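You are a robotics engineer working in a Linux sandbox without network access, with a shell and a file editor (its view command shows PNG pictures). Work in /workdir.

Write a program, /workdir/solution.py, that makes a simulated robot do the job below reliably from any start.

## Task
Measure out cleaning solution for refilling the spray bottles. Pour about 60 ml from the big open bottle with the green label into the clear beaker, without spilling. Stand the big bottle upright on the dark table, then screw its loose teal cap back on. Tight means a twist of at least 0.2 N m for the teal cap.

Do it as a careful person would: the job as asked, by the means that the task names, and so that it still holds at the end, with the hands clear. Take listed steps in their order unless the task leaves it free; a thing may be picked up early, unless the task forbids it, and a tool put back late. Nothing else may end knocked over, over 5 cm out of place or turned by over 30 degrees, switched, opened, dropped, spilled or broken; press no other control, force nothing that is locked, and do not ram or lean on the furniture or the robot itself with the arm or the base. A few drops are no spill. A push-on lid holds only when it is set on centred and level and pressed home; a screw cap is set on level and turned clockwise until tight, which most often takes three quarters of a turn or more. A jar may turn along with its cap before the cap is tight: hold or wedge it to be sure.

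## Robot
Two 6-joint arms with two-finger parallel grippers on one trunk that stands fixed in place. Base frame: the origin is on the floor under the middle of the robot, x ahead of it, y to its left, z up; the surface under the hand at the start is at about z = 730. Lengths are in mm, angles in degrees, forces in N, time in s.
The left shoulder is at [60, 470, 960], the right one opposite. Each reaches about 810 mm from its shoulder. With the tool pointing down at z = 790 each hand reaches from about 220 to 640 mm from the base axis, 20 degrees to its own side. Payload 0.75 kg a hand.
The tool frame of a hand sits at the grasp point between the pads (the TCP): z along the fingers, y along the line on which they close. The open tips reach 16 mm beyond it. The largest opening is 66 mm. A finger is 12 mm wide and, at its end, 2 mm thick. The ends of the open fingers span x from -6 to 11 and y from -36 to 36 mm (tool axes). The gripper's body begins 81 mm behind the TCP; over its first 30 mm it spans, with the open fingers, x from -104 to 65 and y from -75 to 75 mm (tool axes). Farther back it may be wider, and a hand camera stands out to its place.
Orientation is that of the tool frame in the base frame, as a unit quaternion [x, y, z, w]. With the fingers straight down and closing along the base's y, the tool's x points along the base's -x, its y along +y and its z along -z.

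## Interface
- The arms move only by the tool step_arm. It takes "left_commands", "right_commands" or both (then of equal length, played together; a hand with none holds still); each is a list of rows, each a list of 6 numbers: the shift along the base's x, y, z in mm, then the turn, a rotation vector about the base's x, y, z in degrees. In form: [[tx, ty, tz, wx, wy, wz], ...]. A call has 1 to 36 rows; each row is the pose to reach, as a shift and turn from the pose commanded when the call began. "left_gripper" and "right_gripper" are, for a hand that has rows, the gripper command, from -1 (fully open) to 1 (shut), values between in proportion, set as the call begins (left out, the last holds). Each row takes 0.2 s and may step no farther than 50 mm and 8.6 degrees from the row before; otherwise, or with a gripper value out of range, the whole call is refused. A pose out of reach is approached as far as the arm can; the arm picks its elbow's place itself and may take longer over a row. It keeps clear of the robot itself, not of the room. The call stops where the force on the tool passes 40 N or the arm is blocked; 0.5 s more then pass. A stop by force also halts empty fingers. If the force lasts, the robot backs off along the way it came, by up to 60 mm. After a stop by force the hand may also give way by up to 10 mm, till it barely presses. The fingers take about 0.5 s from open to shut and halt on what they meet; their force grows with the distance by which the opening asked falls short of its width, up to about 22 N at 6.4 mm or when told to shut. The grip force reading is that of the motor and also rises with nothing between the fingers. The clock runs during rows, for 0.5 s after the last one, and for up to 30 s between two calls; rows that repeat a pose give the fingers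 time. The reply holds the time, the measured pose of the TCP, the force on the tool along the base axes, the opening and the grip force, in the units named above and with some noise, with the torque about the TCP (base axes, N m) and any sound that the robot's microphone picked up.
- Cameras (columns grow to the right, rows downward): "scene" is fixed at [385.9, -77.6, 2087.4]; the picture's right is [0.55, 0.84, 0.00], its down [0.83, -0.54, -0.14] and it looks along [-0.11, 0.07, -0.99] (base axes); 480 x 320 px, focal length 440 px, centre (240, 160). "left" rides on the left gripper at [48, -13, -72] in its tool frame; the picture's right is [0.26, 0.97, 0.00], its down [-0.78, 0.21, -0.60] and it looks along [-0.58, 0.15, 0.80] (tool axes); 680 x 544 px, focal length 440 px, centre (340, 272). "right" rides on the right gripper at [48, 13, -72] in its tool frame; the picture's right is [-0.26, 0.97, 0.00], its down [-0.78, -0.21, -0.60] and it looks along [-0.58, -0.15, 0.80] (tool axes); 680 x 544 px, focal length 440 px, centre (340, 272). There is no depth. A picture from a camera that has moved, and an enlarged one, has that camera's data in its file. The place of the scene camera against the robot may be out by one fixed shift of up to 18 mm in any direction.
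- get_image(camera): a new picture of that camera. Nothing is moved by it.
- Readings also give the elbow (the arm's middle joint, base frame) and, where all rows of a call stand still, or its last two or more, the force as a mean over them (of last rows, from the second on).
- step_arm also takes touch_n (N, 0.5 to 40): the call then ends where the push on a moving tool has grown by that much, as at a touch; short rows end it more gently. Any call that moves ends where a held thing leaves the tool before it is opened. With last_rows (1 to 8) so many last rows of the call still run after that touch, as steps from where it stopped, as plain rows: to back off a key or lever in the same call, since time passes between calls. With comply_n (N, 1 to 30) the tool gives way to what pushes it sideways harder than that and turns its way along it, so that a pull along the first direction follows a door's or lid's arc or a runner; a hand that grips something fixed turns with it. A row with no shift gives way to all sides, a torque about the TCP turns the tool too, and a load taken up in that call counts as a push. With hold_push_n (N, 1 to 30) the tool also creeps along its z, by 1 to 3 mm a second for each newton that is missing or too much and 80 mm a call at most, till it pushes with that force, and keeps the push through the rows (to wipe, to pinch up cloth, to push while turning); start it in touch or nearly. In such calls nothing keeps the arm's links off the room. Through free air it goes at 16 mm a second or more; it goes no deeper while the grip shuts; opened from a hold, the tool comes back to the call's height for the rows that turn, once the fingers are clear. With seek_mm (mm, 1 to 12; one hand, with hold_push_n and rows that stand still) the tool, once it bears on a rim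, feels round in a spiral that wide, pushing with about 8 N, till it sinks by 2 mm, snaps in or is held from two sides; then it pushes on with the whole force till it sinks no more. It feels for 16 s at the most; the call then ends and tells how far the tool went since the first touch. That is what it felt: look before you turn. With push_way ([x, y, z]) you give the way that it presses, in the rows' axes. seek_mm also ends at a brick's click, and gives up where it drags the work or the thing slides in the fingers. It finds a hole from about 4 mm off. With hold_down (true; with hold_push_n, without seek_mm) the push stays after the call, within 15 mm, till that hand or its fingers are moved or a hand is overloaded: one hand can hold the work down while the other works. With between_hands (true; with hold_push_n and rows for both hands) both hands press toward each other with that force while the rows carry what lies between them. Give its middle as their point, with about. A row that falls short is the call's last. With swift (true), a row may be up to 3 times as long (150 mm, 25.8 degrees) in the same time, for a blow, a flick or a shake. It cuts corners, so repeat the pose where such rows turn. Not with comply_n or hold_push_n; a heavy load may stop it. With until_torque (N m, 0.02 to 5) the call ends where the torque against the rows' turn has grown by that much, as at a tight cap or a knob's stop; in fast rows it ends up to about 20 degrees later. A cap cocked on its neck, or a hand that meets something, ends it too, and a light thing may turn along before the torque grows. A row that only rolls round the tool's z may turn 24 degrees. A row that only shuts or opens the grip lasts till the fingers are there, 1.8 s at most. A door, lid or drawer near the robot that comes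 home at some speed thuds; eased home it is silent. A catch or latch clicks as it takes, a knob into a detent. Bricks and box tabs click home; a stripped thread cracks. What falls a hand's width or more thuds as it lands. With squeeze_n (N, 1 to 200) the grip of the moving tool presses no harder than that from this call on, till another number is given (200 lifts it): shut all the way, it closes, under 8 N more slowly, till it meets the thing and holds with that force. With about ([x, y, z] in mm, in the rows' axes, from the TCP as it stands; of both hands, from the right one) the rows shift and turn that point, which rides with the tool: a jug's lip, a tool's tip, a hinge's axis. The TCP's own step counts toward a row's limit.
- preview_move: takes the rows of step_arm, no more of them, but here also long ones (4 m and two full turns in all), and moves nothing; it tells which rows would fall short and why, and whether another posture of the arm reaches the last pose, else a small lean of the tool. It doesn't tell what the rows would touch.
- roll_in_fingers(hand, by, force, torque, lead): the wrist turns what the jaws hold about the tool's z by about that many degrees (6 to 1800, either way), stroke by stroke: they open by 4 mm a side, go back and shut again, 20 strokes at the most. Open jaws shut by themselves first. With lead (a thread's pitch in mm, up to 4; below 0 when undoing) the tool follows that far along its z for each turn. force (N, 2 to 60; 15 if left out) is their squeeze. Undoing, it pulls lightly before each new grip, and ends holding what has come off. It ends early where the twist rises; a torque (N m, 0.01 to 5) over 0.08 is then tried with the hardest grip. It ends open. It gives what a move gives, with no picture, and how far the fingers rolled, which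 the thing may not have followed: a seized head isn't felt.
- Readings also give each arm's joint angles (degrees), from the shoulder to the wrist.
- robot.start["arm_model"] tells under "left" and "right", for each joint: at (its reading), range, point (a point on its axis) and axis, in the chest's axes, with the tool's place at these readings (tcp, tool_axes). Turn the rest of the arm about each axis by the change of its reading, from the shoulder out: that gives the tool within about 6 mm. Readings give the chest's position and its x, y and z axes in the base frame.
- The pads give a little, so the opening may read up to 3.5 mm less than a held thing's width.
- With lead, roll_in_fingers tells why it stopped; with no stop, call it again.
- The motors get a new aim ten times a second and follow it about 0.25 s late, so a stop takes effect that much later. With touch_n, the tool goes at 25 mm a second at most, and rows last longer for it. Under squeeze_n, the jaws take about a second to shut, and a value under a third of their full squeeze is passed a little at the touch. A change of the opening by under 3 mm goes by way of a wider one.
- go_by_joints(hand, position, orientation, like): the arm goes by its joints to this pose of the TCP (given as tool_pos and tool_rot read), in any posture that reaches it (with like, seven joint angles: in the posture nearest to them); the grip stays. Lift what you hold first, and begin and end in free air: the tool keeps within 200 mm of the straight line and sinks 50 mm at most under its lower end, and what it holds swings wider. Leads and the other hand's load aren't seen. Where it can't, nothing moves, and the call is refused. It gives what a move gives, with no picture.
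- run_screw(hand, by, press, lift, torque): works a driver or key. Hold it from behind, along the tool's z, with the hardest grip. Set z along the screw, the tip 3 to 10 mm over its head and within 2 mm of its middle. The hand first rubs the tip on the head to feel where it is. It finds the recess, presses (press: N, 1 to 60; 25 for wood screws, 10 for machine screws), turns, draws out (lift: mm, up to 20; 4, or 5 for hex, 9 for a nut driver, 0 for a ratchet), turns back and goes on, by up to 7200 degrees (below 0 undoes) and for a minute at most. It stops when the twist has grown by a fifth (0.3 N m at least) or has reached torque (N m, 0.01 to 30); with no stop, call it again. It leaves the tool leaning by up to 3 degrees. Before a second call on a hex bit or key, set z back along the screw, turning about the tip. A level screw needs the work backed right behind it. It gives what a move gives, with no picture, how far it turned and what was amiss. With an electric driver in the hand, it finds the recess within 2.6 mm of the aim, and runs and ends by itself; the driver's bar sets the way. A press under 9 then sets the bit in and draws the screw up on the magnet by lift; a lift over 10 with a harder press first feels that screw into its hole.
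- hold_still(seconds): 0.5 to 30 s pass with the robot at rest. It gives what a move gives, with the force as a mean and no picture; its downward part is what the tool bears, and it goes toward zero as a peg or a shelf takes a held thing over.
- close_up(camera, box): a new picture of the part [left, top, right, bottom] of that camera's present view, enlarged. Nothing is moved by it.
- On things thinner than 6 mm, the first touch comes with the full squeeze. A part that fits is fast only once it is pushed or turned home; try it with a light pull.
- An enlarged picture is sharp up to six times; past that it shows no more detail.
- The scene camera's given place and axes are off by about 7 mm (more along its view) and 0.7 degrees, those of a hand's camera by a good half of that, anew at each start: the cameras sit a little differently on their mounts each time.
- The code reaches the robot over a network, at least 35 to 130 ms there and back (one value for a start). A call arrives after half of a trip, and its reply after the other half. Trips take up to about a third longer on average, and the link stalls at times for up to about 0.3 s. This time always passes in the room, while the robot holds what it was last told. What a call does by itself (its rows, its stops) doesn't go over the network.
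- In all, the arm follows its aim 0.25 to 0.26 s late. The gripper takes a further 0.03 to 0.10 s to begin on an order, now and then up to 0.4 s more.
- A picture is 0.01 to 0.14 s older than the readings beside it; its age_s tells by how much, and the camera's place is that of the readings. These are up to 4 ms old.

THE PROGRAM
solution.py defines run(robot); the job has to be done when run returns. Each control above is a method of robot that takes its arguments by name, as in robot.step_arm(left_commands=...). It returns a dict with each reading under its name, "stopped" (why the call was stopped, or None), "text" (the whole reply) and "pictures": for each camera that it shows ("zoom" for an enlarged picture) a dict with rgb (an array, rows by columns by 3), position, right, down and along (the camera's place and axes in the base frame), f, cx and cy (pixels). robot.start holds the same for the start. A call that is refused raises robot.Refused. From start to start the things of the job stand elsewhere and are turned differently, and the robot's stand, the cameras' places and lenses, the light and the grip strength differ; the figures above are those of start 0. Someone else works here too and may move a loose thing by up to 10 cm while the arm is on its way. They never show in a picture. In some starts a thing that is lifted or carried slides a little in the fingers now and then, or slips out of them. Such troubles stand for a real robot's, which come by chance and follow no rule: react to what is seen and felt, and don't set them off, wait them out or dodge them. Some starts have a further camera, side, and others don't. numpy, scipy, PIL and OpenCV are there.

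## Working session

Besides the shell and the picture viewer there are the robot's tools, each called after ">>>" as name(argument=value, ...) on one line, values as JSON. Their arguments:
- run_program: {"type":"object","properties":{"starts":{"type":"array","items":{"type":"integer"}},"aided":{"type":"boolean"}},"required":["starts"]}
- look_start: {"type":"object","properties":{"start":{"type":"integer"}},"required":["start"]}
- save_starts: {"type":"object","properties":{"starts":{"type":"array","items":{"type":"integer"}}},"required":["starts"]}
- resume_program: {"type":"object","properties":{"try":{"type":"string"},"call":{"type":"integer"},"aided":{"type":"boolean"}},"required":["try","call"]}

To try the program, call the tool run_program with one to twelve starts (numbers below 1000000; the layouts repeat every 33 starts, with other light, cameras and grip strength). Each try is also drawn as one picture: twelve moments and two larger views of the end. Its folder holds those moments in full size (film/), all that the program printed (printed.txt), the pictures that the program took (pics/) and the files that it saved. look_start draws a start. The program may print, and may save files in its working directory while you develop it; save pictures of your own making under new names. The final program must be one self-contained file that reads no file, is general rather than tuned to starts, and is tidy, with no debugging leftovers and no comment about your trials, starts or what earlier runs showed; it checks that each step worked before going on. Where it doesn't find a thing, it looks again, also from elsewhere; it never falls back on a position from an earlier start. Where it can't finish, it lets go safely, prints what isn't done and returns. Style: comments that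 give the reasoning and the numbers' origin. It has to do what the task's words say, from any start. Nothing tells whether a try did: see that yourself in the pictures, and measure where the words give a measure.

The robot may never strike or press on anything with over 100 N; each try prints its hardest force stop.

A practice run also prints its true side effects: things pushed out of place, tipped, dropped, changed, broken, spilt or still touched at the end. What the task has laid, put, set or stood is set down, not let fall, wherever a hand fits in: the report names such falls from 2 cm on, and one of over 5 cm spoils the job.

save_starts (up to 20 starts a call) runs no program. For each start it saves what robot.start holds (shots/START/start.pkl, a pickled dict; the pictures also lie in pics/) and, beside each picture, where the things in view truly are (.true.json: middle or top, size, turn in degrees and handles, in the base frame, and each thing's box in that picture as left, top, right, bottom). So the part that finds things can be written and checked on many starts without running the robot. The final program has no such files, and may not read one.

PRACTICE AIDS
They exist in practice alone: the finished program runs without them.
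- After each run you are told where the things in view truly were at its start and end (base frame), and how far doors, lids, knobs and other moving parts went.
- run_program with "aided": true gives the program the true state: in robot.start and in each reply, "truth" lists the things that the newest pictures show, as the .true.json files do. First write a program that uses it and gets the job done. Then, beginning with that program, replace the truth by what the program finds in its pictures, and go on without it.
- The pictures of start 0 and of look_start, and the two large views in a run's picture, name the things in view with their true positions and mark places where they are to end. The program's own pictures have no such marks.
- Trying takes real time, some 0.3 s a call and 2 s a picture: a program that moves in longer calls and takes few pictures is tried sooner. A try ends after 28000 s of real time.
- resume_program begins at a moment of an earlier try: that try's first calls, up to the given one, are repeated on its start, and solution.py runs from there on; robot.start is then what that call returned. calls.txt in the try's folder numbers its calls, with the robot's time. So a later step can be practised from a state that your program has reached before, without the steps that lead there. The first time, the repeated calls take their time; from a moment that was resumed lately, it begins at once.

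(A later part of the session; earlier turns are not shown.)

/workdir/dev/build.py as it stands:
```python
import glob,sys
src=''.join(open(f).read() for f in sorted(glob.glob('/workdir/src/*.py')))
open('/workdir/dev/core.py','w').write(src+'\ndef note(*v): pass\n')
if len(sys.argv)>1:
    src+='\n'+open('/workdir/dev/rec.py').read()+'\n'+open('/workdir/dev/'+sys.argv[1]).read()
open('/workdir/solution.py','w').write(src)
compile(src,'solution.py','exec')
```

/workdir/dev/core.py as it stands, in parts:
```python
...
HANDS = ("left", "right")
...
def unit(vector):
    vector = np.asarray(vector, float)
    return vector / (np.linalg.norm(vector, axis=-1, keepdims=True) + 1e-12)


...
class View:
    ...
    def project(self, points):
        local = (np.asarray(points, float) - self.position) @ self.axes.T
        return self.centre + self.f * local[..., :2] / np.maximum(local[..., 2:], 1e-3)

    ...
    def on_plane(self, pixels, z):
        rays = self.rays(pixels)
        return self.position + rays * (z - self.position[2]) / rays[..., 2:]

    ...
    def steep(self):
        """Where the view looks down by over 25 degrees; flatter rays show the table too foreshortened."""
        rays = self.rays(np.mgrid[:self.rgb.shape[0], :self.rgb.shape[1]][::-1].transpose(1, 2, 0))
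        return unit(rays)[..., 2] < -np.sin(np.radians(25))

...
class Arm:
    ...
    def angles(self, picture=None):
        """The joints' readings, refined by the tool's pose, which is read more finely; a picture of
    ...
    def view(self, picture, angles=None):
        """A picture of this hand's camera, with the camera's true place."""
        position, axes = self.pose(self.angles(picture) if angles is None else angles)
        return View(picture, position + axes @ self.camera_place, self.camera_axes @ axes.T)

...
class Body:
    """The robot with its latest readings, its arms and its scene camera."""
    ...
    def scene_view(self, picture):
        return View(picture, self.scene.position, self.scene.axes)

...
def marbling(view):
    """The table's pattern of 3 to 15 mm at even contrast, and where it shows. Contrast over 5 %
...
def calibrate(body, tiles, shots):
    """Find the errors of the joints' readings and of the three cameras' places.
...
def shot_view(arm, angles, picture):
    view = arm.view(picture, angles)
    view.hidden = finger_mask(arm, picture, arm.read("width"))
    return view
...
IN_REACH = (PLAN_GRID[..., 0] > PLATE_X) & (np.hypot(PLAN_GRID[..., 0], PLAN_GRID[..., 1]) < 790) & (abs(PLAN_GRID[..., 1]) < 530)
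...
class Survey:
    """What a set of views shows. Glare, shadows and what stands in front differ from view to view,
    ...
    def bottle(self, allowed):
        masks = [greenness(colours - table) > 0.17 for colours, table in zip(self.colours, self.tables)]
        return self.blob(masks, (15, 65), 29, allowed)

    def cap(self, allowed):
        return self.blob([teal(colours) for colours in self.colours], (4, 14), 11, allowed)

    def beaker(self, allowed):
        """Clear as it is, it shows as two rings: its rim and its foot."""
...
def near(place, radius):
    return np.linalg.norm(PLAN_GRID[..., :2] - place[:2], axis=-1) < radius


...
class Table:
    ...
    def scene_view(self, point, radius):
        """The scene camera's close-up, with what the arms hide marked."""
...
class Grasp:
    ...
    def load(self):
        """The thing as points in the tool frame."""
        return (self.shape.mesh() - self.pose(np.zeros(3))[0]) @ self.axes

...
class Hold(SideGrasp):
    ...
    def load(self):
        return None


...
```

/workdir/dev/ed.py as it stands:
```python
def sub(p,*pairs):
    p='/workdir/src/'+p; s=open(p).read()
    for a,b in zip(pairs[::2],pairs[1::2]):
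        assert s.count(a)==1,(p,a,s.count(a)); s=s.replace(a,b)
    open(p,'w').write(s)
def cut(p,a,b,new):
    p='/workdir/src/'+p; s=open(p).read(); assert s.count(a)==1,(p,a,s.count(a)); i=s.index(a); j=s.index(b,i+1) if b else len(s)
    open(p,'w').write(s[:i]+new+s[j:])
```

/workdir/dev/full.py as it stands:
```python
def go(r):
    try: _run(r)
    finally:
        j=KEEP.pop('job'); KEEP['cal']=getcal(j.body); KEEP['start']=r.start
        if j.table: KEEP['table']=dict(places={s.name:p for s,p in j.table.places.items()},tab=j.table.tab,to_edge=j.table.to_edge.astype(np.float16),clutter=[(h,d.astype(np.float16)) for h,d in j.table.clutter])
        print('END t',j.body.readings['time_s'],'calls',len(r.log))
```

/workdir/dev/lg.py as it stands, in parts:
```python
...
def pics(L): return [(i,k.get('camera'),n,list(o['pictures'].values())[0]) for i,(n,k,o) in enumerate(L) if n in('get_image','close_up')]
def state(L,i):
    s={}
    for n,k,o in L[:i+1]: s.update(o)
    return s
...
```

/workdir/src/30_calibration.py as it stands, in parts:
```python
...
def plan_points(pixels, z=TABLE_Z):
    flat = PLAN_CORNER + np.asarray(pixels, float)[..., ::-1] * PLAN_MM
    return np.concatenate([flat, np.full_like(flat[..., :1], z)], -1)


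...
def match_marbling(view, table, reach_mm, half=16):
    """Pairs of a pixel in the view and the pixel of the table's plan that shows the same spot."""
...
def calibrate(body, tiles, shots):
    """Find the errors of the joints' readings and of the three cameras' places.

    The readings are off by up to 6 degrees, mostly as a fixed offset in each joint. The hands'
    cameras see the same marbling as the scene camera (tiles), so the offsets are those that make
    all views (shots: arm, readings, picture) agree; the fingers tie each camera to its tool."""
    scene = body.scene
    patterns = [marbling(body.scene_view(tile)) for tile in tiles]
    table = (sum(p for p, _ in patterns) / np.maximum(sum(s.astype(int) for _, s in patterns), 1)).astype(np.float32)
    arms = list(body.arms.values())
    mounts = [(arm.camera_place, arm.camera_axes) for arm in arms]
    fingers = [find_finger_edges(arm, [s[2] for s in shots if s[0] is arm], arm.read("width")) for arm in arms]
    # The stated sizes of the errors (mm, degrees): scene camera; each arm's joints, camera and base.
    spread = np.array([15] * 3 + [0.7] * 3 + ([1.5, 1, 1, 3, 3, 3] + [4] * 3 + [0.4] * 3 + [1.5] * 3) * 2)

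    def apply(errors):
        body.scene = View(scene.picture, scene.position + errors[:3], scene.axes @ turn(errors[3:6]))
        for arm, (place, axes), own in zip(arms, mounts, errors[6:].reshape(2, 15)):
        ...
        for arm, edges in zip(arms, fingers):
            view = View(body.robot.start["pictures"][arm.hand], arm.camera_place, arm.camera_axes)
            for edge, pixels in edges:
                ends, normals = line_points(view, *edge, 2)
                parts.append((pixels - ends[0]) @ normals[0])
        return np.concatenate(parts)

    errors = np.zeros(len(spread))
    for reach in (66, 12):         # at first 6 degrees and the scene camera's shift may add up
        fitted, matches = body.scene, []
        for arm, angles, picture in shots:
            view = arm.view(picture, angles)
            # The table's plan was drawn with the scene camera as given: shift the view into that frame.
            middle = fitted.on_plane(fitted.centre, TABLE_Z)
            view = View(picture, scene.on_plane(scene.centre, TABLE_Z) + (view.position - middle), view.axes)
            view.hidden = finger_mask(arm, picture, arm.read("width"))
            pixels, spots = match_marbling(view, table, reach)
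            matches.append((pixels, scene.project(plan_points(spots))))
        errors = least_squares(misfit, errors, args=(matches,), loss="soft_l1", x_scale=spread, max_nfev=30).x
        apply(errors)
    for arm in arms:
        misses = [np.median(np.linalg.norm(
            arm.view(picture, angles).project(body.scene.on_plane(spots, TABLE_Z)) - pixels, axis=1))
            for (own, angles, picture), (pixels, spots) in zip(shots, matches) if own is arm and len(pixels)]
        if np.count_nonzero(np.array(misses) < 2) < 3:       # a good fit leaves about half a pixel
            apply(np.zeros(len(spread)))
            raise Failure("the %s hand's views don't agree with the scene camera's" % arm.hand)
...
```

View /tmp/a.png

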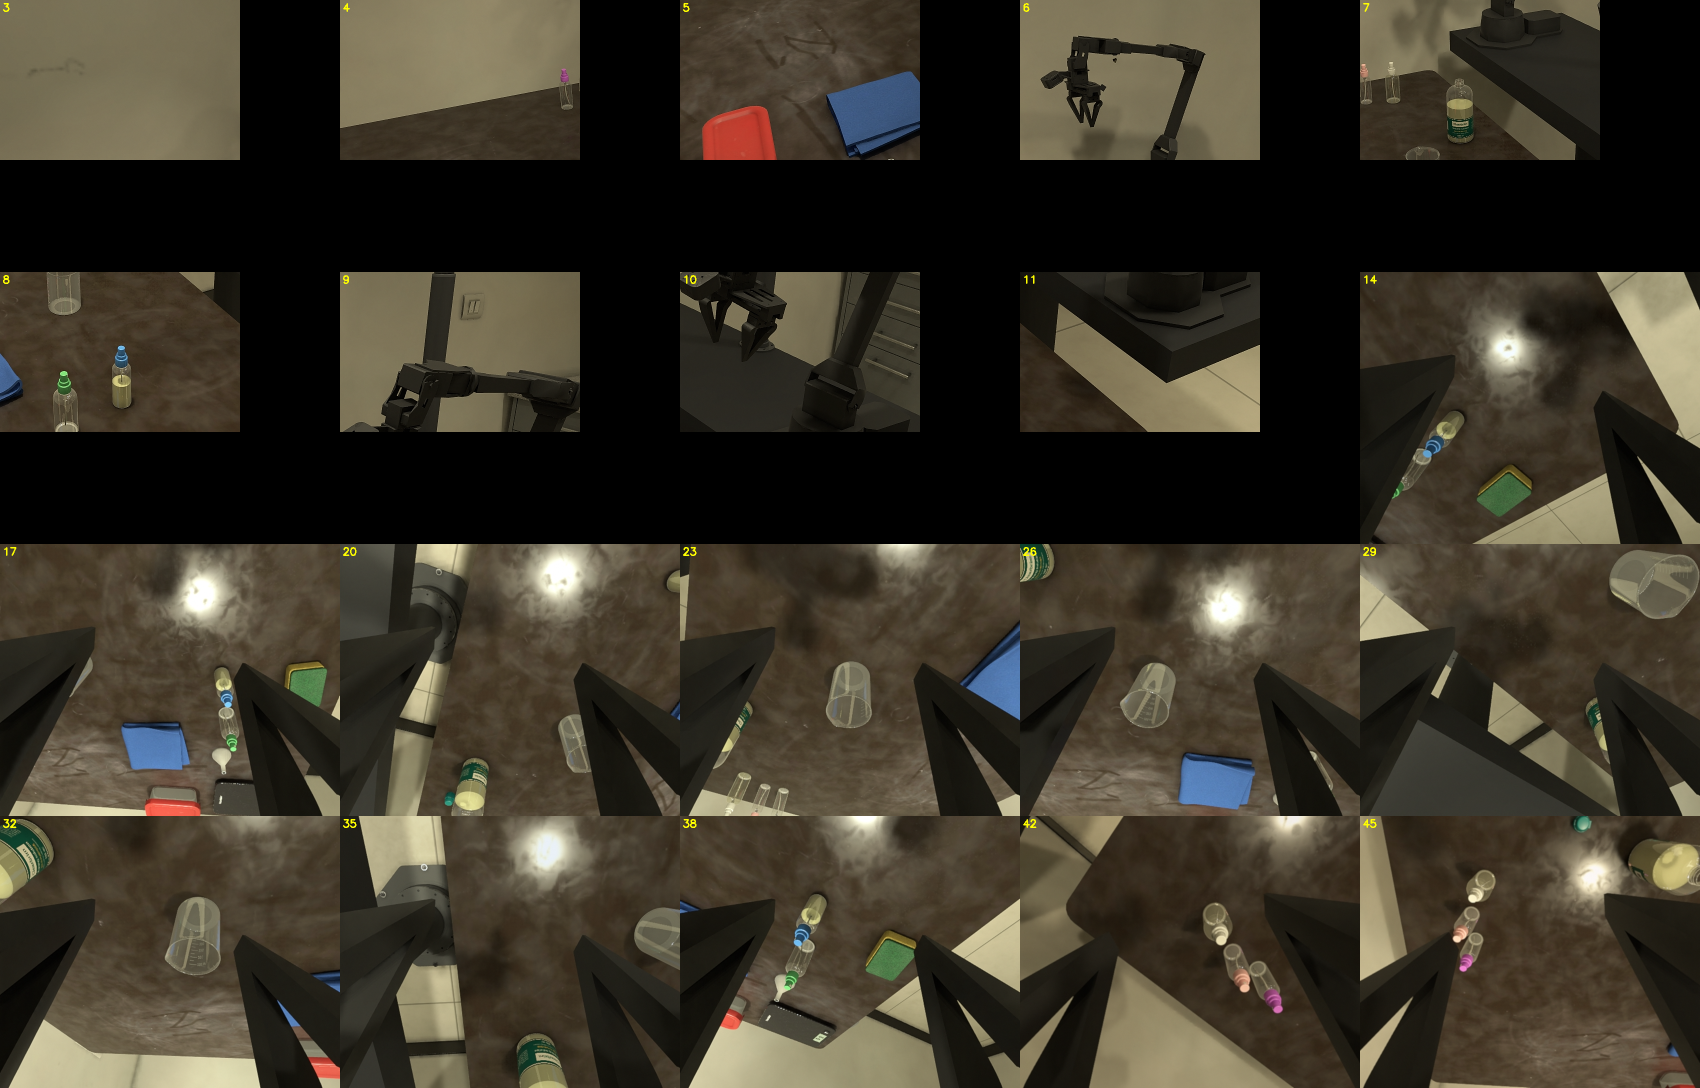

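```bash
cd /workdir
python3 - <<'E'
import pickle,glob,numpy as np,os,sys
sys.path.insert(0,'dev')
np.set_printoptions(suppress=True,precision=2,linewidth=200)
def show(n,s):
    p=s['pictures']['scene']; print(n,n%33,np.round(p['position']),'elev',round(np.degrees(np.arcsin(-p['along'][2]))),'f',round(p['f']),p['rgb'].shape,[k for k in s['pictures'] if k not in('left','right','scene')], np.round(s['pictures']['side']['position']) if 'side' in s['pictures'] else '')
for n in sorted(int(os.path.basename(d)) for d in glob.glob('shots/*')):
    show(n,pickle.load(open(f'shots/{n}/start.pkl','rb')))
E
```

```text
0 0 [ 386.  -78. 2087.] elev 82 f 440 (320, 480, 3) [] 
1 1 [ 452.    0. 1706.] elev 79 f 382 (320, 480, 3) [] 
2 2 [ 490.  -25. 1669.] elev 73 f 414 (320, 480, 3) [] 
3 3 [ 503.  104. 1691.] elev 83 f 440 (320, 480, 3) [] 
4 4 [ 356. -128. 1701.] elev 76 f 440 (320, 480, 3) [] 
5 5 [ 511. -118. 1703.] elev 75 f 440 (320, 480, 3) [] 
6 6 [ 370.   -6. 1693.] elev 77 f 413 (320, 480, 3) [] 
7 7 [ 442.  -70. 1723.] elev 81 f 436 (320, 480, 3) [] 
8 8 [ 460.  -25. 1698.] elev 84 f 440 (320, 480, 3) [] 
9 9 [ 556. -112. 2008.] elev 81 f 440 (320, 480, 3) [] 
10 10 [ 249. -141. 1676.] elev 81 f 440 (320, 480, 3) [] 
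11 11 [ 462. -135. 2077.] elev 84 f 440 (320, 480, 3) [] 
12 12 [ 507.  -57. 1652.] elev 73 f 383 (320, 480, 3) [] 
13 13 [ 507. -225. 1698.] elev 77 f 440 (320, 480, 3) [] 
14 14 [ 427.  144. 1654.] elev 78 f 440 (320, 480, 3) [] 
15 15 [ 504.  121. 1685.] elev 68 f 440 (320, 480, 3) [] 
16 16 [ 319. -168. 1708.] elev 82 f 440 (320, 480, 3) [] 
17 17 [ 499.  -16. 1740.] elev 87 f 440 (320, 480, 3) [] 
18 18 [ 574.  -84. 1698.] elev 79 f 440 (320, 480, 3) [] 
19 19 [ 542.  -38. 1667.] elev 77 f 386 (320, 480, 3) ['side'] [1171. -296. 1657.]
20 20 [ 555. -164. 1675.] elev 73 f 362 (320, 480, 3) ['side'] [ 683. 1004. 1895.]
21 21 [ 479. -122. 1626.] elev 65 f 376 (320, 480, 3) [] 
22 22 [ 363.   36. 1712.] elev 82 f 430 (320, 480, 3) [] 
23 23 [ 491. -115. 1692.] elev 79 f 440 (320, 480, 3) [] 
24 24 [ 504. -204. 1658.] elev 71 f 429 (320, 480, 3) [] 
25 25 [ 567.  231. 1668.] elev 72 f 402 (320, 480, 3) ['side'] [ 901. -483. 1374.]
26 26 [ 476. -165. 1713.] elev 73 f 440 (320, 480, 3) [] 
27 27 [ 654.  -95. 1632.] elev 74 f 440 (320, 480, 3) [] 
28 28 [ 507.  -17. 1612.] elev 69 f 417 (320, 480, 3) [] 
29 29 [ 518.  -80. 2072.] elev 79 f 440 (320, 480, 3) [] 
30 30 [ 421.  -23. 2112.] elev 83 f 440 (320, 480, 3) [] 
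31 31 [ 529. -155. 1639.] elev 73 f 440 (320, 480, 3) [] 
32 32 [  10. -306. 2056.] elev 69 f 440 (320, 480, 3) ['side'] [1217.  310. 1567.]
33 0 [ 419. -244. 1695.] elev 70 f 398 (320, 480, 3) [] 
34 1 [ 510.  -17. 1693.] elev 75 f 382 (320, 480, 3) [] 
35 2 [ 438. -194. 1660.] elev 67 f 412 (320, 480, 3) [] 
36 3 [ 497.   83. 1692.] elev 82 f 440 (320, 480, 3) [] 
37 4 [  13. -175. 1675.] elev 68 f 378 (320, 480, 3) ['side'] [ 696. -215. 1546.]
38 5 [ 508.   71. 2054.] elev 79 f 440 (320, 480, 3) [] 
39 6 [ 239.  -94. 1712.] elev 82 f 440 (320, 480, 3) [] 
```

```bash
cd /workdir && python3 - <<'E'
import json,glob,numpy as np,os
seen=set()
for d in sorted(glob.glob('runs/0*')):
    n=int(d.split('start')[1])
    if n in seen: continue
    f=sorted(glob.glob(d+'/pics/*scene*.json'))
    if not f: 
        continue
    j=json.load(open(f[0])); seen.add(n)
    if len(seen)==1: print(j)
    p=j.get('position'); a=j.get('along')
    print(n,n%33,np.round(p),round(np.degrees(np.arcsin(-a[2]))),end=' | ')
E
```

```text
{'position': [451.6, 0.0, 1706.2], 'right': [-0.1907, 0.9817, 0.0], 'down': [0.9634, 0.1871, -0.1922], 'along': [-0.1886, -0.0366, -0.9814], 'f': 382.2, 'cx': 240.0, 'cy': 160.0, 'age_s': 0.049}
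1 1 [ 452.    0. 1706.] 79 | 8 8 [ 460.  -25. 1698.] 84 | 21 21 [ 479. -122. 1626.] 65 | 12 12 [ 507.  -57. 1652.] 73 | 22 22 [ 363.   36. 1712.] 82 | 31 31 [ 529. -155. 1639.] 73 | 6 6 [ 370.   -6. 1693.] 77 | 33 0 [ 419. -244. 1695.] 70 | 36 3 [ 497.   83. 1692.] 82 | 37 4 [  13. -175. 1675.] 68 | 39 6 [ 239.  -94. 1712.] 82 | 42 9 [ 556. -176. 1642.] 74 | 44 11 [ 646. -155. 1686.] 72 | 46 13 [ 654. -271. 1658.] 68 | 48 15 [ 325.   75. 1731.] 81 | 52 19 [ 447.   74. 1666.] 77 | 54 21 [ 314.    2. 1674.] 81 | 59 26 [ 387. -167. 1710.] 80 | 60 27 [ 615. -193. 1618.] 70 | 100 1 [ 480.  -52. 1715.] 78 | 101 2 [ 419. -168. 2034.] 77 | 108 9 [ 543. -120. 1649.] 78 | 99 0 [ 370. -294. 1689.] 67 | 132 0 [ 411. -138. 1721.] 79 | 133 1 [ 392.  -30. 1721.] 84 | 134 2 [ 353. -153. 2044.] 79 | 141 9 [ 648. -187. 1610.] 70 | 150 18 [ 490. -180. 1713.] 82 | 135 3 [ 604.  158. 1665.] 73 | 138 6 [ 415. -103. 1679.] 73 | 142 10 [ 431. -111. 1627.] 70 | 143 11 [ 612. -116. 2062.] 78 | 146 14 [ 516.   73. 1628.] 68 | 147 15 [ 419.  114. 2069.] 80 | 157 25 [ 598.  131. 1692.] 75 | 162 30 [ 658.  313. 1707.] 70 | 168 3 [ 471.  108. 1696.] 83 | 169 4 [ 108.  -93. 1709.] 81 | 170 5 [ 340. -141. 2072.] 86 | 171 6 [ 316.  -92. 1704.] 79 | 175 10 [ 342. -156. 1647.] 75 | 179 14 [ 433.  128. 1649.] 77 | 172 7 [ 456.  -48. 1723.] 80 | 173 8 [ 476.  -55. 2041.] 84 | 174 9 [ 531.  -78. 2007.] 82 | 176 11 [ 549.  -43. 1721.] 80 | 198 0 [ 418. -154. 2077.] 78 | 199 1 [ 366.  -48. 1738.] 86 | 200 2 [ 355.   94. 2049.] 81 | 208 10 [ 411.  -80. 1638.] 72 | 210 12 [ 490.   25. 1656.] 78 | 211 13 [ 612. -278. 1668.] 69 | 212 14 [ 413.   53. 1662.] 77 | 213 15 [ 416.   47. 1710.] 74 | 214 16 [ 521. -207. 1648.] 67 | 215 17 [ 568.   -3. 1725.] 76 | 216 18 [ 646. -194. 1688.] 71 | 241 10 [-127.  -44. 1479.] 52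 | 217 19 [ 531.  -60. 1672.] 78 | 218 20 [ 612. -181. 1664.] 73 | 219 21 [ 302.   42. 2025.] 84 | 220 22 [ 625.   -8. 1658.] 68 | 221 23 [ 509.  -37. 1694.] 81 | 222 24 [ 530. -179. 1654.] 74 | 223 25 [ 586.   10. 1710.] 81 | 224 26 [ 316. -212. 1708.] 82 | 225 27 [ 586. -120. 1651.] 79 | 226 28 [ 407. -102. 1632.] 72 | 227 29 [ 530.  -70. 1710.] 77 | 228 30 [ 534.   62. 1762.] 81 | 229 31 [ 494. -152. 1660.] 75 | 230 32 [ 973. 1206. 1504.] 22 | 
```

>>> save_starts(starts=[65,98,131,164,197,263,296,329,362,395,43,76,109,274,307,340,70,103,136,202])

```text
shots/65: start.pkl, pics/000_scene.true.json, pics/000_right.true.json, pics/000_left.true.json, pics/000_side.true.json
shots/98: start.pkl, pics/000_scene.true.json, pics/000_right.true.json, pics/000_left.true.json
shots/131: start.pkl, pics/000_scene.true.json, pics/000_right.true.json, pics/000_left.true.json
shots/164: start.pkl, pics/000_scene.true.json, pics/000_right.true.json, pics/000_left.true.json
shots/197: start.pkl, pics/000_scene.true.json, pics/000_right.true.json, pics/000_left.true.json
shots/263: start.pkl, pics/000_scene.true.json, pics/000_right.true.json, pics/000_left.true.json
shots/296: start.pkl, pics/000_scene.true.json, pics/000_right.true.json, pics/000_left.true.json
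shots/329: start.pkl, pics/000_scene.true.json, pics/000_right.true.json, pics/000_left.true.json, pics/000_side.true.json
shots/362: start.pkl, pics/000_scene.true.json, pics/000_right.true.json, pics/000_left.true.json
shots/395: start.pkl, pics/000_scene.true.json, pics/000_right.true.json, pics/000_left.true.json, pics/000_side.true.json
shots/43: start.pkl, pics/000_scene.true.json, pics/000_right.true.json, pics/000_left.true.json
shots/76: start.pkl, pics/000_scene.true.json, pics/000_right.true.json, pics/000_left.true.json
shots/109: start.pkl, pics/000_scene.true.json, pics/000_right.true.json, pics/000_left.true.json
shots/274: start.pkl, pics/000_scene.true.json, pics/000_right.true.json, pics/000_left.true.json, pics/000_side.true.json
shots/307: start.pkl, pics/000_scene.true.json, pics/000_right.true.json, pics/000_left.true.json
shots/340: start.pkl, pics/000_scene.true.json, pics/000_right.true.json, pics/000_left.true.json, pics/000_side.true.json
shots/70: start.pkl, pics/000_scene.true.json, pics/000_right.true.json, pics/000_left.true.json, pics/000_side.true.json
shots/103: start.pkl, pics/000_scene.true.json, pics/000_right.true.json, pics/000_left.true.json, pics/000_side.true.json
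shots/136: start.pkl, pics/000_scene.true.json, pics/000_right.true.json, pics/000_left.true.json
shots/202: start.pkl, pics/000_scene.true.json, pics/000_right.true.json, pics/000_left.true.json, pics/000_side.true.json
```

View /workdir/runs/041_start230/film.png

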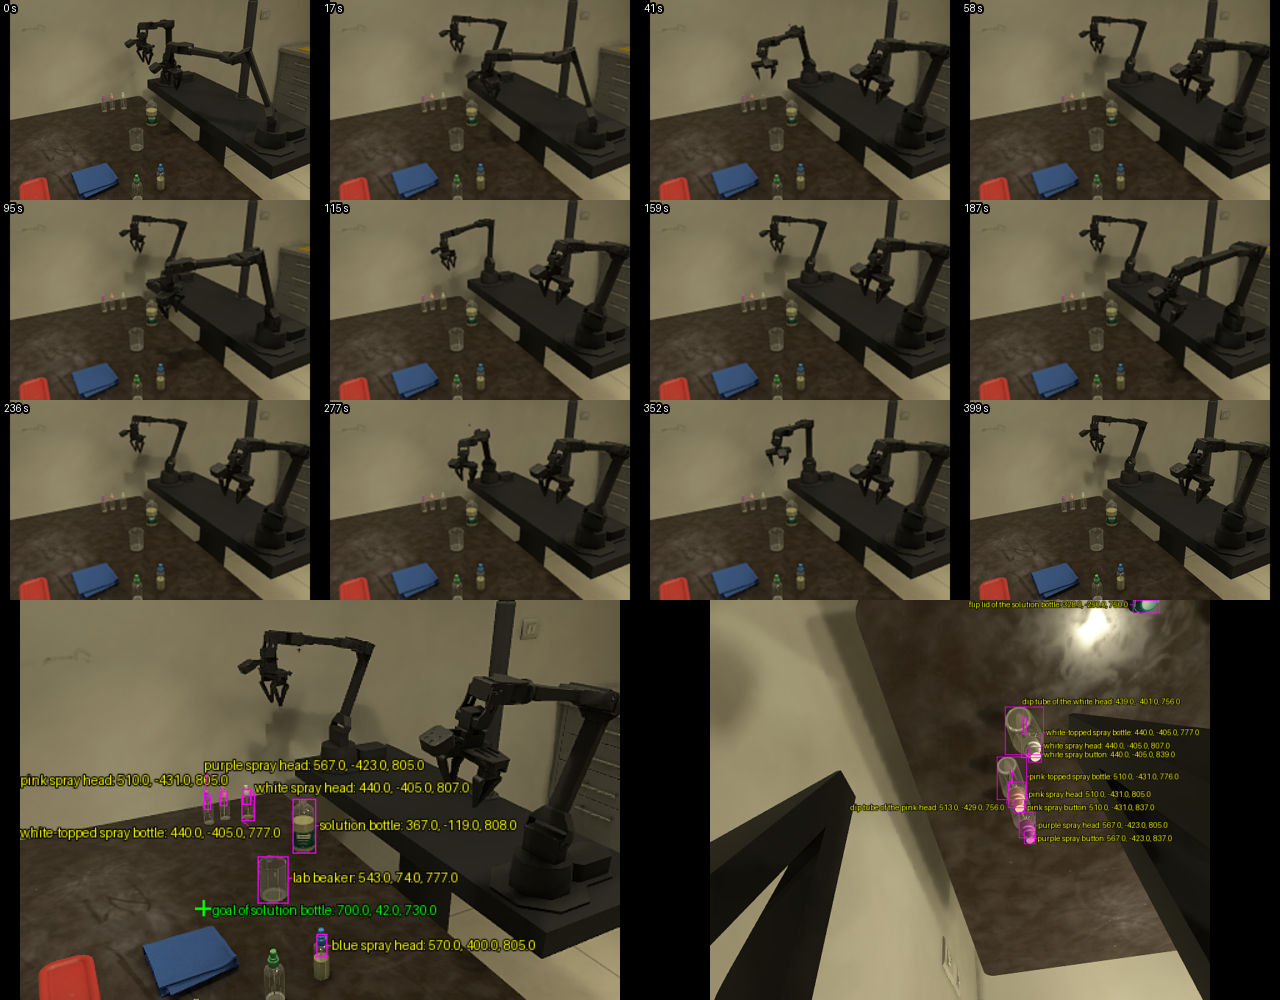

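```bash
cd /workdir && cat > dev/cams.py <<'E'
import pickle,glob,numpy as np,os,sys
for n in sorted((int(os.path.basename(d)) for d in glob.glob('shots/*')),key=lambda n:(n%33,n)):
    if n<int(sys.argv[1]): continue
    s=pickle.load(open(f'shots/{n}/start.pkl','rb')); p=s['pictures']['scene']; e=np.degrees(np.arcsin(-p['along'][2]))
    print(f"{n}({n%33}) {e:.0f}"+(f" {np.round(p['position'])}" if e<63 else ''),end=' | ')
E
python3 dev/cams.py 40
```

```text
70(4) 73 | 103(4) 65 | 136(4) 81 | 202(4) 69 | 43(10) 72 | 76(10) 62 [-136.  -29. 1464.] | 109(10) 69 | 274(10) 65 | 307(10) 79 | 340(10) 70 | 65(32) 71 | 98(32) 75 | 131(32) 80 | 164(32) 84 | 197(32) 79 | 263(32) 84 | 296(32) 77 | 329(32) 71 | 362(32) 80 | 395(32) 75 | 
```

>>> save_starts(starts=[400,401,402,403,404,405,406,407,408,409,410,411,412,413,414,415,416,417,418,419])

```text
shots/400: start.pkl, pics/000_scene.true.json, pics/000_right.true.json, pics/000_left.true.json
shots/401: start.pkl, pics/000_scene.true.json, pics/000_right.true.json, pics/000_left.true.json, pics/000_side.true.json
shots/402: start.pkl, pics/000_scene.true.json, pics/000_right.true.json, pics/000_left.true.json, pics/000_side.true.json
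shots/403: start.pkl, pics/000_scene.true.json, pics/000_right.true.json, pics/000_left.true.json
shots/404: start.pkl, pics/000_scene.true.json, pics/000_right.true.json, pics/000_left.true.json
shots/405: start.pkl, pics/000_scene.true.json, pics/000_right.true.json, pics/000_left.true.json
shots/406: start.pkl, pics/000_scene.true.json, pics/000_right.true.json, pics/000_left.true.json
shots/407: start.pkl, pics/000_scene.true.json, pics/000_right.true.json, pics/000_left.true.json
shots/408: start.pkl, pics/000_scene.true.json, pics/000_right.true.json, pics/000_left.true.json
shots/409: start.pkl, pics/000_scene.true.json, pics/000_right.true.json, pics/000_left.true.json
shots/410: start.pkl, pics/000_scene.true.json, pics/000_right.true.json, pics/000_left.true.json
shots/411: start.pkl, pics/000_scene.true.json, pics/000_right.true.json, pics/000_left.true.json
shots/412: start.pkl, pics/000_scene.true.json, pics/000_right.true.json, pics/000_left.true.json
shots/413: start.pkl, pics/000_scene.true.json, pics/000_right.true.json, pics/000_left.true.json
shots/414: start.pkl, pics/000_scene.true.json, pics/000_right.true.json, pics/000_left.true.json
shots/415: start.pkl, pics/000_scene.true.json, pics/000_right.true.json, pics/000_left.true.json
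shots/416: start.pkl, pics/000_scene.true.json, pics/000_right.true.json, pics/000_left.true.json
shots/417: start.pkl, pics/000_scene.true.json, pics/000_right.true.json, pics/000_left.true.json
shots/418: start.pkl, pics/000_scene.true.json, pics/000_right.true.json, pics/000_left.true.json
shots/419: start.pkl, pics/000_scene.true.json, pics/000_right.true.json, pics/000_left.true.json
```

>>> save_starts(starts=[420,421,422,423,424,425,426,427,428,429,430,431,432,433,434,435,436,437,438,439])

```text
shots/420: start.pkl, pics/000_scene.true.json, pics/000_right.true.json, pics/000_left.true.json
shots/421: start.pkl, pics/000_scene.true.json, pics/000_right.true.json, pics/000_left.true.json
shots/422: start.pkl, pics/000_scene.true.json, pics/000_right.true.json, pics/000_left.true.json
shots/423: start.pkl, pics/000_scene.true.json, pics/000_right.true.json, pics/000_left.true.json
shots/424: start.pkl, pics/000_scene.true.json, pics/000_right.true.json, pics/000_left.true.json
shots/425: start.pkl, pics/000_scene.true.json, pics/000_right.true.json, pics/000_left.true.json
shots/426: start.pkl, pics/000_scene.true.json, pics/000_right.true.json, pics/000_left.true.json
shots/427: start.pkl, pics/000_scene.true.json, pics/000_right.true.json, pics/000_left.true.json
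shots/428: start.pkl, pics/000_scene.true.json, pics/000_right.true.json, pics/000_left.true.json
shots/429: start.pkl, pics/000_scene.true.json, pics/000_right.true.json, pics/000_left.true.json
shots/430: start.pkl, pics/000_scene.true.json, pics/000_right.true.json, pics/000_left.true.json
shots/431: start.pkl, pics/000_scene.true.json, pics/000_right.true.json, pics/000_left.true.json
shots/432: start.pkl, pics/000_scene.true.json, pics/000_right.true.json, pics/000_left.true.json
shots/433: start.pkl, pics/000_scene.true.json, pics/000_right.true.json, pics/000_left.true.json
shots/434: start.pkl, pics/000_scene.true.json, pics/000_right.true.json, pics/000_left.true.json
shots/435: start.pkl, pics/000_scene.true.json, pics/000_right.true.json, pics/000_left.true.json
shots/436: start.pkl, pics/000_scene.true.json, pics/000_right.true.json, pics/000_left.true.json
shots/437: start.pkl, pics/000_scene.true.json, pics/000_right.true.json, pics/000_left.true.json
shots/438: start.pkl, pics/000_scene.true.json, pics/000_right.true.json, pics/000_left.true.json
shots/439: start.pkl, pics/000_scene.true.json, pics/000_right.true.json, pics/000_left.true.json
```

>>> save_starts(starts=[440,441,442,443,444,445,446,447,448,449,450,451,452,453,454,455,456,457,458,459])

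```text
shots/440: start.pkl, pics/000_scene.true.json, pics/000_right.true.json, pics/000_left.true.json
shots/441: start.pkl, pics/000_scene.true.json, pics/000_right.true.json, pics/000_left.true.json
shots/442: start.pkl, pics/000_scene.true.json, pics/000_right.true.json, pics/000_left.true.json
shots/443: start.pkl, pics/000_scene.true.json, pics/000_right.true.json, pics/000_left.true.json
shots/444: start.pkl, pics/000_scene.true.json, pics/000_right.true.json, pics/000_left.true.json
shots/445: start.pkl, pics/000_scene.true.json, pics/000_right.true.json, pics/000_left.true.json
shots/446: start.pkl, pics/000_scene.true.json, pics/000_right.true.json, pics/000_left.true.json
shots/447: start.pkl, pics/000_scene.true.json, pics/000_right.true.json, pics/000_left.true.json
shots/448: start.pkl, pics/000_scene.true.json, pics/000_right.true.json, pics/000_left.true.json, pics/000_side.true.json
shots/449: start.pkl, pics/000_scene.true.json, pics/000_right.true.json, pics/000_left.true.json
shots/450: start.pkl, pics/000_scene.true.json, pics/000_right.true.json, pics/000_left.true.json
shots/451: start.pkl, pics/000_scene.true.json, pics/000_right.true.json, pics/000_left.true.json
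shots/452: start.pkl, pics/000_scene.true.json, pics/000_right.true.json, pics/000_left.true.json
shots/453: start.pkl, pics/000_scene.true.json, pics/000_right.true.json, pics/000_left.true.json
shots/454: start.pkl, pics/000_scene.true.json, pics/000_right.true.json, pics/000_left.true.json, pics/000_side.true.json
shots/455: start.pkl, pics/000_scene.true.json, pics/000_right.true.json, pics/000_left.true.json
shots/456: start.pkl, pics/000_scene.true.json, pics/000_right.true.json, pics/000_left.true.json
shots/457: start.pkl, pics/000_scene.true.json, pics/000_right.true.json, pics/000_left.true.json
shots/458: start.pkl, pics/000_scene.true.json, pics/000_right.true.json, pics/000_left.true.json
shots/459: start.pkl, pics/000_scene.true.json, pics/000_right.true.json, pics/000_left.true.json
```

>>> save_starts(starts=[460,461,462,463,464,465,466,467,468,469,470,471,472,473,474,475,476,477,478,479])

```text
shots/460: start.pkl, pics/000_scene.true.json, pics/000_right.true.json, pics/000_left.true.json
shots/461: start.pkl, pics/000_scene.true.json, pics/000_right.true.json, pics/000_left.true.json
shots/462: start.pkl, pics/000_scene.true.json, pics/000_right.true.json, pics/000_left.true.json
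shots/463: start.pkl, pics/000_scene.true.json, pics/000_right.true.json, pics/000_left.true.json
shots/464: start.pkl, pics/000_scene.true.json, pics/000_right.true.json, pics/000_left.true.json
shots/465: start.pkl, pics/000_scene.true.json, pics/000_right.true.json, pics/000_left.true.json
shots/466: start.pkl, pics/000_scene.true.json, pics/000_right.true.json, pics/000_left.true.json, pics/000_side.true.json
shots/467: start.pkl, pics/000_scene.true.json, pics/000_right.true.json, pics/000_left.true.json
shots/468: start.pkl, pics/000_scene.true.json, pics/000_right.true.json, pics/000_left.true.json
shots/469: start.pkl, pics/000_scene.true.json, pics/000_right.true.json, pics/000_left.true.json, pics/000_side.true.json
shots/470: start.pkl, pics/000_scene.true.json, pics/000_right.true.json, pics/000_left.true.json
shots/471: start.pkl, pics/000_scene.true.json, pics/000_right.true.json, pics/000_left.true.json
shots/472: start.pkl, pics/000_scene.true.json, pics/000_right.true.json, pics/000_left.true.json
shots/473: start.pkl, pics/000_scene.true.json, pics/000_right.true.json, pics/000_left.true.json
shots/474: start.pkl, pics/000_scene.true.json, pics/000_right.true.json, pics/000_left.true.json
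shots/475: start.pkl, pics/000_scene.true.json, pics/000_right.true.json, pics/000_left.true.json
shots/476: start.pkl, pics/000_scene.true.json, pics/000_right.true.json, pics/000_left.true.json
shots/477: start.pkl, pics/000_scene.true.json, pics/000_right.true.json, pics/000_left.true.json
shots/478: start.pkl, pics/000_scene.true.json, pics/000_right.true.json, pics/000_left.true.json
shots/479: start.pkl, pics/000_scene.true.json, pics/000_right.true.json, pics/000_left.true.json
```

```bash
cd /workdir && python3 dev/cams.py 400; df -h /workdir | tail -1
```

```text
429(0) 84 | 462(0) 81 | 430(1) 77 | 463(1) 79 | 431(2) 71 | 464(2) 56 [-122.  -11. 1472.] | 432(3) 73 | 465(3) 77 | 400(4) 76 | 433(4) 80 | 466(4) 65 | 401(5) 75 | 434(5) 75 | 467(5) 77 | 402(6) 68 | 435(6) 73 | 468(6) 74 | 403(7) 83 | 436(7) 79 | 469(7) 70 | 404(8) 84 | 437(8) 88 | 470(8) 76 | 405(9) 76 | 438(9) 71 | 471(9) 79 | 406(10) 81 | 439(10) 73 | 472(10) 84 | 407(11) 69 | 440(11) 81 | 473(11) 75 | 408(12) 68 | 441(12) 71 | 474(12) 73 | 409(13) 75 | 442(13) 71 | 475(13) 76 | 410(14) 78 | 443(14) 70 | 476(14) 80 | 411(15) 85 | 444(15) 70 | 477(15) 75 | 412(16) 81 | 445(16) 80 | 478(16) 74 | 413(17) 83 | 446(17) 85 | 479(17) 77 | 414(18) 73 | 447(18) 77 | 415(19) 82 | 448(19) 76 | 416(20) 76 | 449(20) 72 | 417(21) 77 | 450(21) 69 | 418(22) 83 | 451(22) 82 | 419(23) 84 | 452(23) 85 | 420(24) 74 | 453(24) 81 | 421(25) 81 | 454(25) 70 | 422(26) 79 | 455(26) 72 | 423(27) 79 | 456(27) 83 | 424(28) 72 | 457(28) 82 | 425(29) 67 | 458(29) 77 | 426(30) 83 | 459(30) 85 | 427(31) 69 | 460(31) 66 | 428(32) 79 | 461(32) 82 | /dev/vda        252G   14G   68G  17% /
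```

```bash
cd /workdir
cat > dev/low.py <<'E'
from lg import *
import core
from core import *
import time
def offline(L,last=68):
    class Fake: start=L[0][2]
    b=Body(Fake); tiles=[];shots=[]
    for h in HANDS: shots.append((b.arms[h],b.arms[h].angles(),Fake.start['pictures'][h]))
    for i,c,k,p in pics(L[:last]):
        if c=='scene' and k=='close_up' and len(shots)==2: tiles.append(p)
        elif c in HANDS and k=='get_image':
            b.readings=state(L,i); a=b.arms[c]; shots.append((a,a.angles(p),p))
    b.readings=dict(Fake.start)
    return b,tiles,shots
if __name__=='__main__':
    L=load(sys.argv[1]); b,tiles,shots=offline(L); t=time.time()
    patterns = [marbling(b.scene_view(tile)) for tile in tiles]
    table = (sum(p for p, _ in patterns) / np.maximum(sum(s.astype(int) for _, s in patterns), 1)).astype(np.float32)
    hp=[marbling(shot_view(*s))[0] for s in (shots[3],shots[12])]
    cv2.imwrite('/tmp/a.png',np.clip(np.vstack([table,hp[0]+hp[1]])*50+128,0,255).astype(np.uint8))
    e,m,r=calibrate(b,tiles,shots); print(time.time()-t); print(e[:6],e[6:21],e[21:],sep='\n'); print([len(x[0]) for x in m])
    for (a,q,p),(u,s) in zip(shots,m):
        if len(u): d=a.view(p,q).project(b.scene.on_plane(s,730))-u; print(a.hand[0],len(u),round(np.median(np.linalg.norm(d,axis=1)),1),end=' | ')
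    S=Survey([b.scene_view(t) for t in tiles]+[shot_view(*s) for s in shots])
    print(); print(S.bottle(IN_REACH),S.cap(IN_REACH),S.beaker(IN_REACH&~near(S.bottle(IN_REACH)[0],42)))
E
python3 - <<'E'
import sys; sys.path.insert(0,'dev')
from ed import *
sub('10_geometry.py','''        """Where the view looks down by over 25 degrees; flatter rays show the table too foreshortened."""
        rays = self.rays(np.mgrid[:self.rgb.shape[0], :self.rgb.shape[1]][::-1].transpose(1, 2, 0))
        return unit(rays)[..., 2] < -np.sin(np.radians(25))''','''        """Where the view looks down by over 25 degrees, or by 15 if it is a close-up and so much sharper;
        flatter rays show the table too foreshortened."""
        rays = self.rays(np.mgrid[:self.rgb.shape[0], :self.rgb.shape[1]][::-1].transpose(1, 2, 0))
        return unit(rays)[..., 2] < -np.sin(np.radians(25 if self.f < 800 else 15))''')
E
python3 dev/build.py full.py; python3 dev/low.py 041_start230
```

```text
Traceback (most recent call last):
  File "/workdir/dev/low.py", line 21, in <module>
    e,m,r=calibrate(b,tiles,shots); print(time.time()-t); print(e[:6],e[6:21],e[21:],sep='\n'); print([len(x[0]) for x in m])
          ~~~~~~~~~^^^^^^^^^^^^^^^
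  File "/workdir/dev/core.py", line 716, in calibrate
    raise Failure("the %s hand's views don't agree with the scene camera's" % arm.hand)
core.Failure: the left hand's views don't agree with the scene camera's
```

View /tmp/a.png

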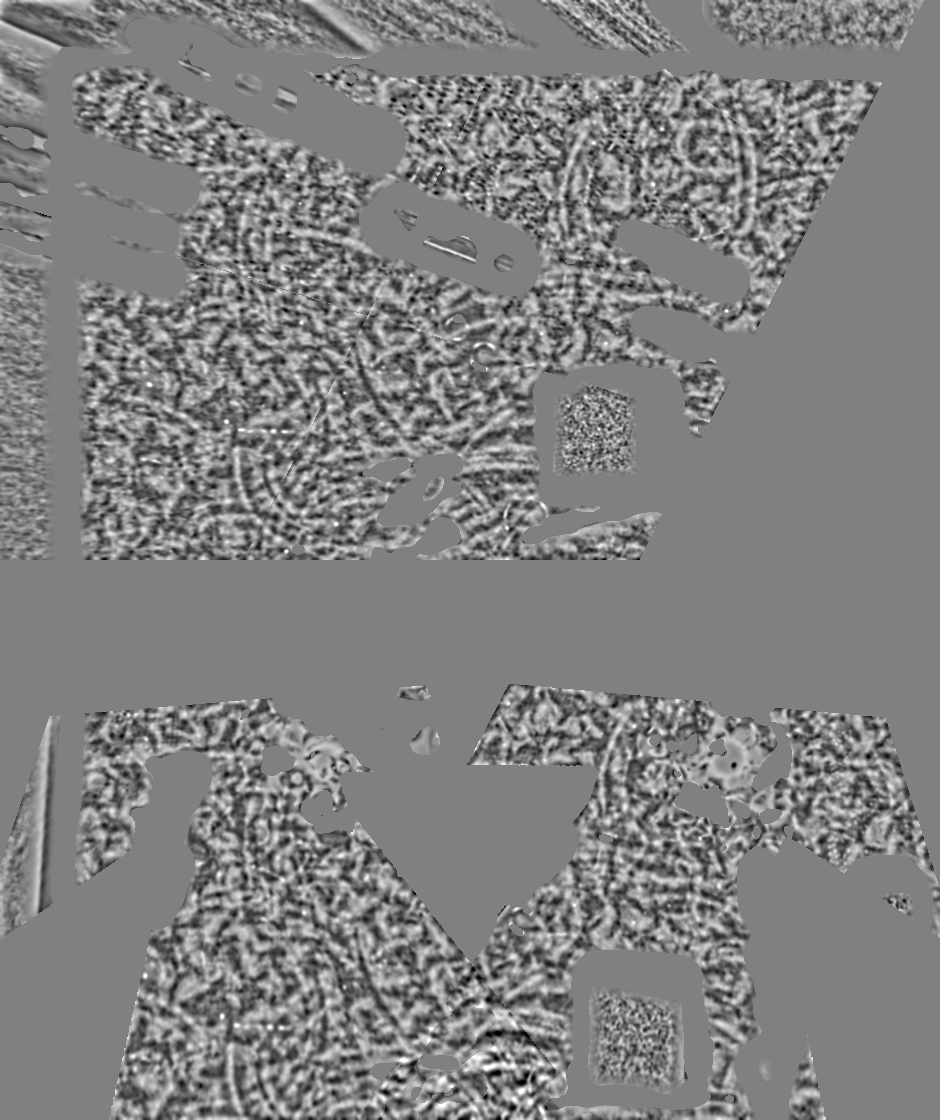

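```bash
cd /workdir && cp -r src /tmp/src041 && python3 - <<'E'
import sys; sys.path.insert(0,'dev')
from ed import *
sub('30_calibration.py','''    patterns = [marbling(body.scene_view(tile)) for tile in tiles]
    table = (sum(p for p, _ in patterns) / np.maximum(sum(s.astype(int) for _, s in patterns), 1)).astype(np.float32)
''','')
cut('30_calibration.py','    for reach in (66, 12):','        errors = least_squares','''    for reach in (90, 30, 12):     # at first 6 degrees and the scene camera's errors may add up
        patterns, seen = np.sum([marbling(body.scene_view(tile)) for tile in tiles], 0)
        pairs = [match_marbling(shot_view(*shot), patterns / np.maximum(seen, 1), reach) for shot in shots]
        matches = [(pixels, body.scene.project(plan_points(spots))) for pixels, spots in pairs]
''')
E
python3 dev/build.py full.py; python3 dev/low.py 041_start230; python3 dev/low.py 041_start229;  python3 dev/low.py 039_start241; grep places runs/041_start229/notes.txt runs/039_start241/notes.txt
```

```text
27.094056844711304
[  8.45 -10.86  -4.24  -0.1    0.67   0.3 ]
[-1.48 -0.2  -0.12  6.73 -0.73  0.98  2.95 -0.83  3.74  0.31 -0.1   0.08 -0.29  5.17  0.43]
[-1.11 -0.33  0.85  1.7   0.93 -2.69 -2.6   1.63  5.77  0.05 -0.18 -0.06  0.21 -3.13  2.72]
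[213, 362, 73, 232, 220, 344, 204, 115, 212, 58, 66, 78, 340, 118, 260, 330, 35, 178, 72, 121]
l 213 0.6 | r 362 1.0 | l 73 0.6 | l 232 0.3 | l 220 0.6 | l 344 0.4 | l 204 0.4 | l 115 0.6 | l 212 0.4 | l 58 0.7 | l 66 0.6 | r 78 0.6 | r 340 0.6 | r 118 0.6 | r 260 0.4 | r 330 0.5 | r 35 1.2 | r 178 0.6 | r 72 1.1 | r 121 0.4 | 
(array([ 362.5, -119.5,  730. ]), 0.8451225757598877) (array([ 322. , -254.5,  730. ]), 0.8014651536941528) (array([542.5,  69.5, 730. ]), 0.5964637994766235)
24.559210538864136
[  3.06   5.86 -12.76   0.28  -0.07   0.  ]
[ 0.5   0.15 -0.59 -0.69  1.41  3.5  -3.79 -1.6   2.44 -0.3  -0.15  0.06  0.01 -0.81 -2.42]
[ 0.47 -0.08  0.61 -2.35  0.72 -0.42 -3.65 -0.54  4.54  0.43 -0.55  0.08 -0.04  0.73  0.68]
[185, 42, 66, 125, 215, 115, 120, 127, 71, 105, 43, 23, 15, 133, 97, 62, 113, 64, 56, 0]
l 185 0.6 | r 42 0.4 | l 66 0.5 | l 125 0.5 | l 215 0.5 | l 115 0.7 | l 120 0.5 | l 127 0.7 | l 71 1.0 | l 105 0.9 | l 43 0.6 | r 23 0.4 | r 15 0.6 | r 133 0.5 | r 97 1.0 | r 62 0.7 | r 113 0.6 | r 64 0.8 | r 56 0.7 | 
(array([ 472., -193.,  730.]), 0.8870856761932373) (array([ 302.5, -202. ,  730. ]), 0.9928330779075623) (array([421. ,  84.5, 730. ]), 0.6295778155326843)
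30.433232307434082
[ 9.09  4.79 -2.42  0.28 -0.7   0.32]
[ 0.36  0.04 -0.41 -0.55  1.22 -5.15  4.13 -0.5  -4.92 -0.24  0.08 -0.27 -0.17 -0.15 -1.78]
[-0.34 -0.32  0.58  0.66  0.46 -1.    5.93  3.66 -1.33 -0.03 -0.07  0.11  0.09  0.11  0.57]
[301, 373, 117, 259, 188, 379, 267, 113, 257, 52, 115, 102, 302, 186, 308, 309, 73, 212, 54, 100]
l 301 0.4 | r 373 0.6 | l 117 0.4 | l 259 0.5 | l 188 0.4 | l 379 0.3 | l 267 0.3 | l 113 0.5 | l 257 0.4 | l 52 0.5 | l 115 0.6 | r 102 0.4 | r 302 0.3 | r 186 0.4 | r 308 0.3 | r 309 0.3 | r 73 0.5 | r 212 0.3 | r 54 0.5 | r 100 0.3 | 
(array([ 299.5, -121. ,  730. ]), 0.9059751033782959) (array([ 355. , -200.5,  730. ]), 0.9235406517982483) (array([338.5,  32. , 730. ]), 0.6173588037490845)
runs/041_start229/notes.txt:places [ 469.41 -191.7   730.  ] [ 303.06 -201.81  730.  ] [420.63  83.76 730.  ] tab -89.08
runs/039_start241/notes.txt:places [ 298.76 -118.78  730.  ] [ 356.67 -200.69  730.  ] [338.13  32.19 730.  ] tab 89.28
```

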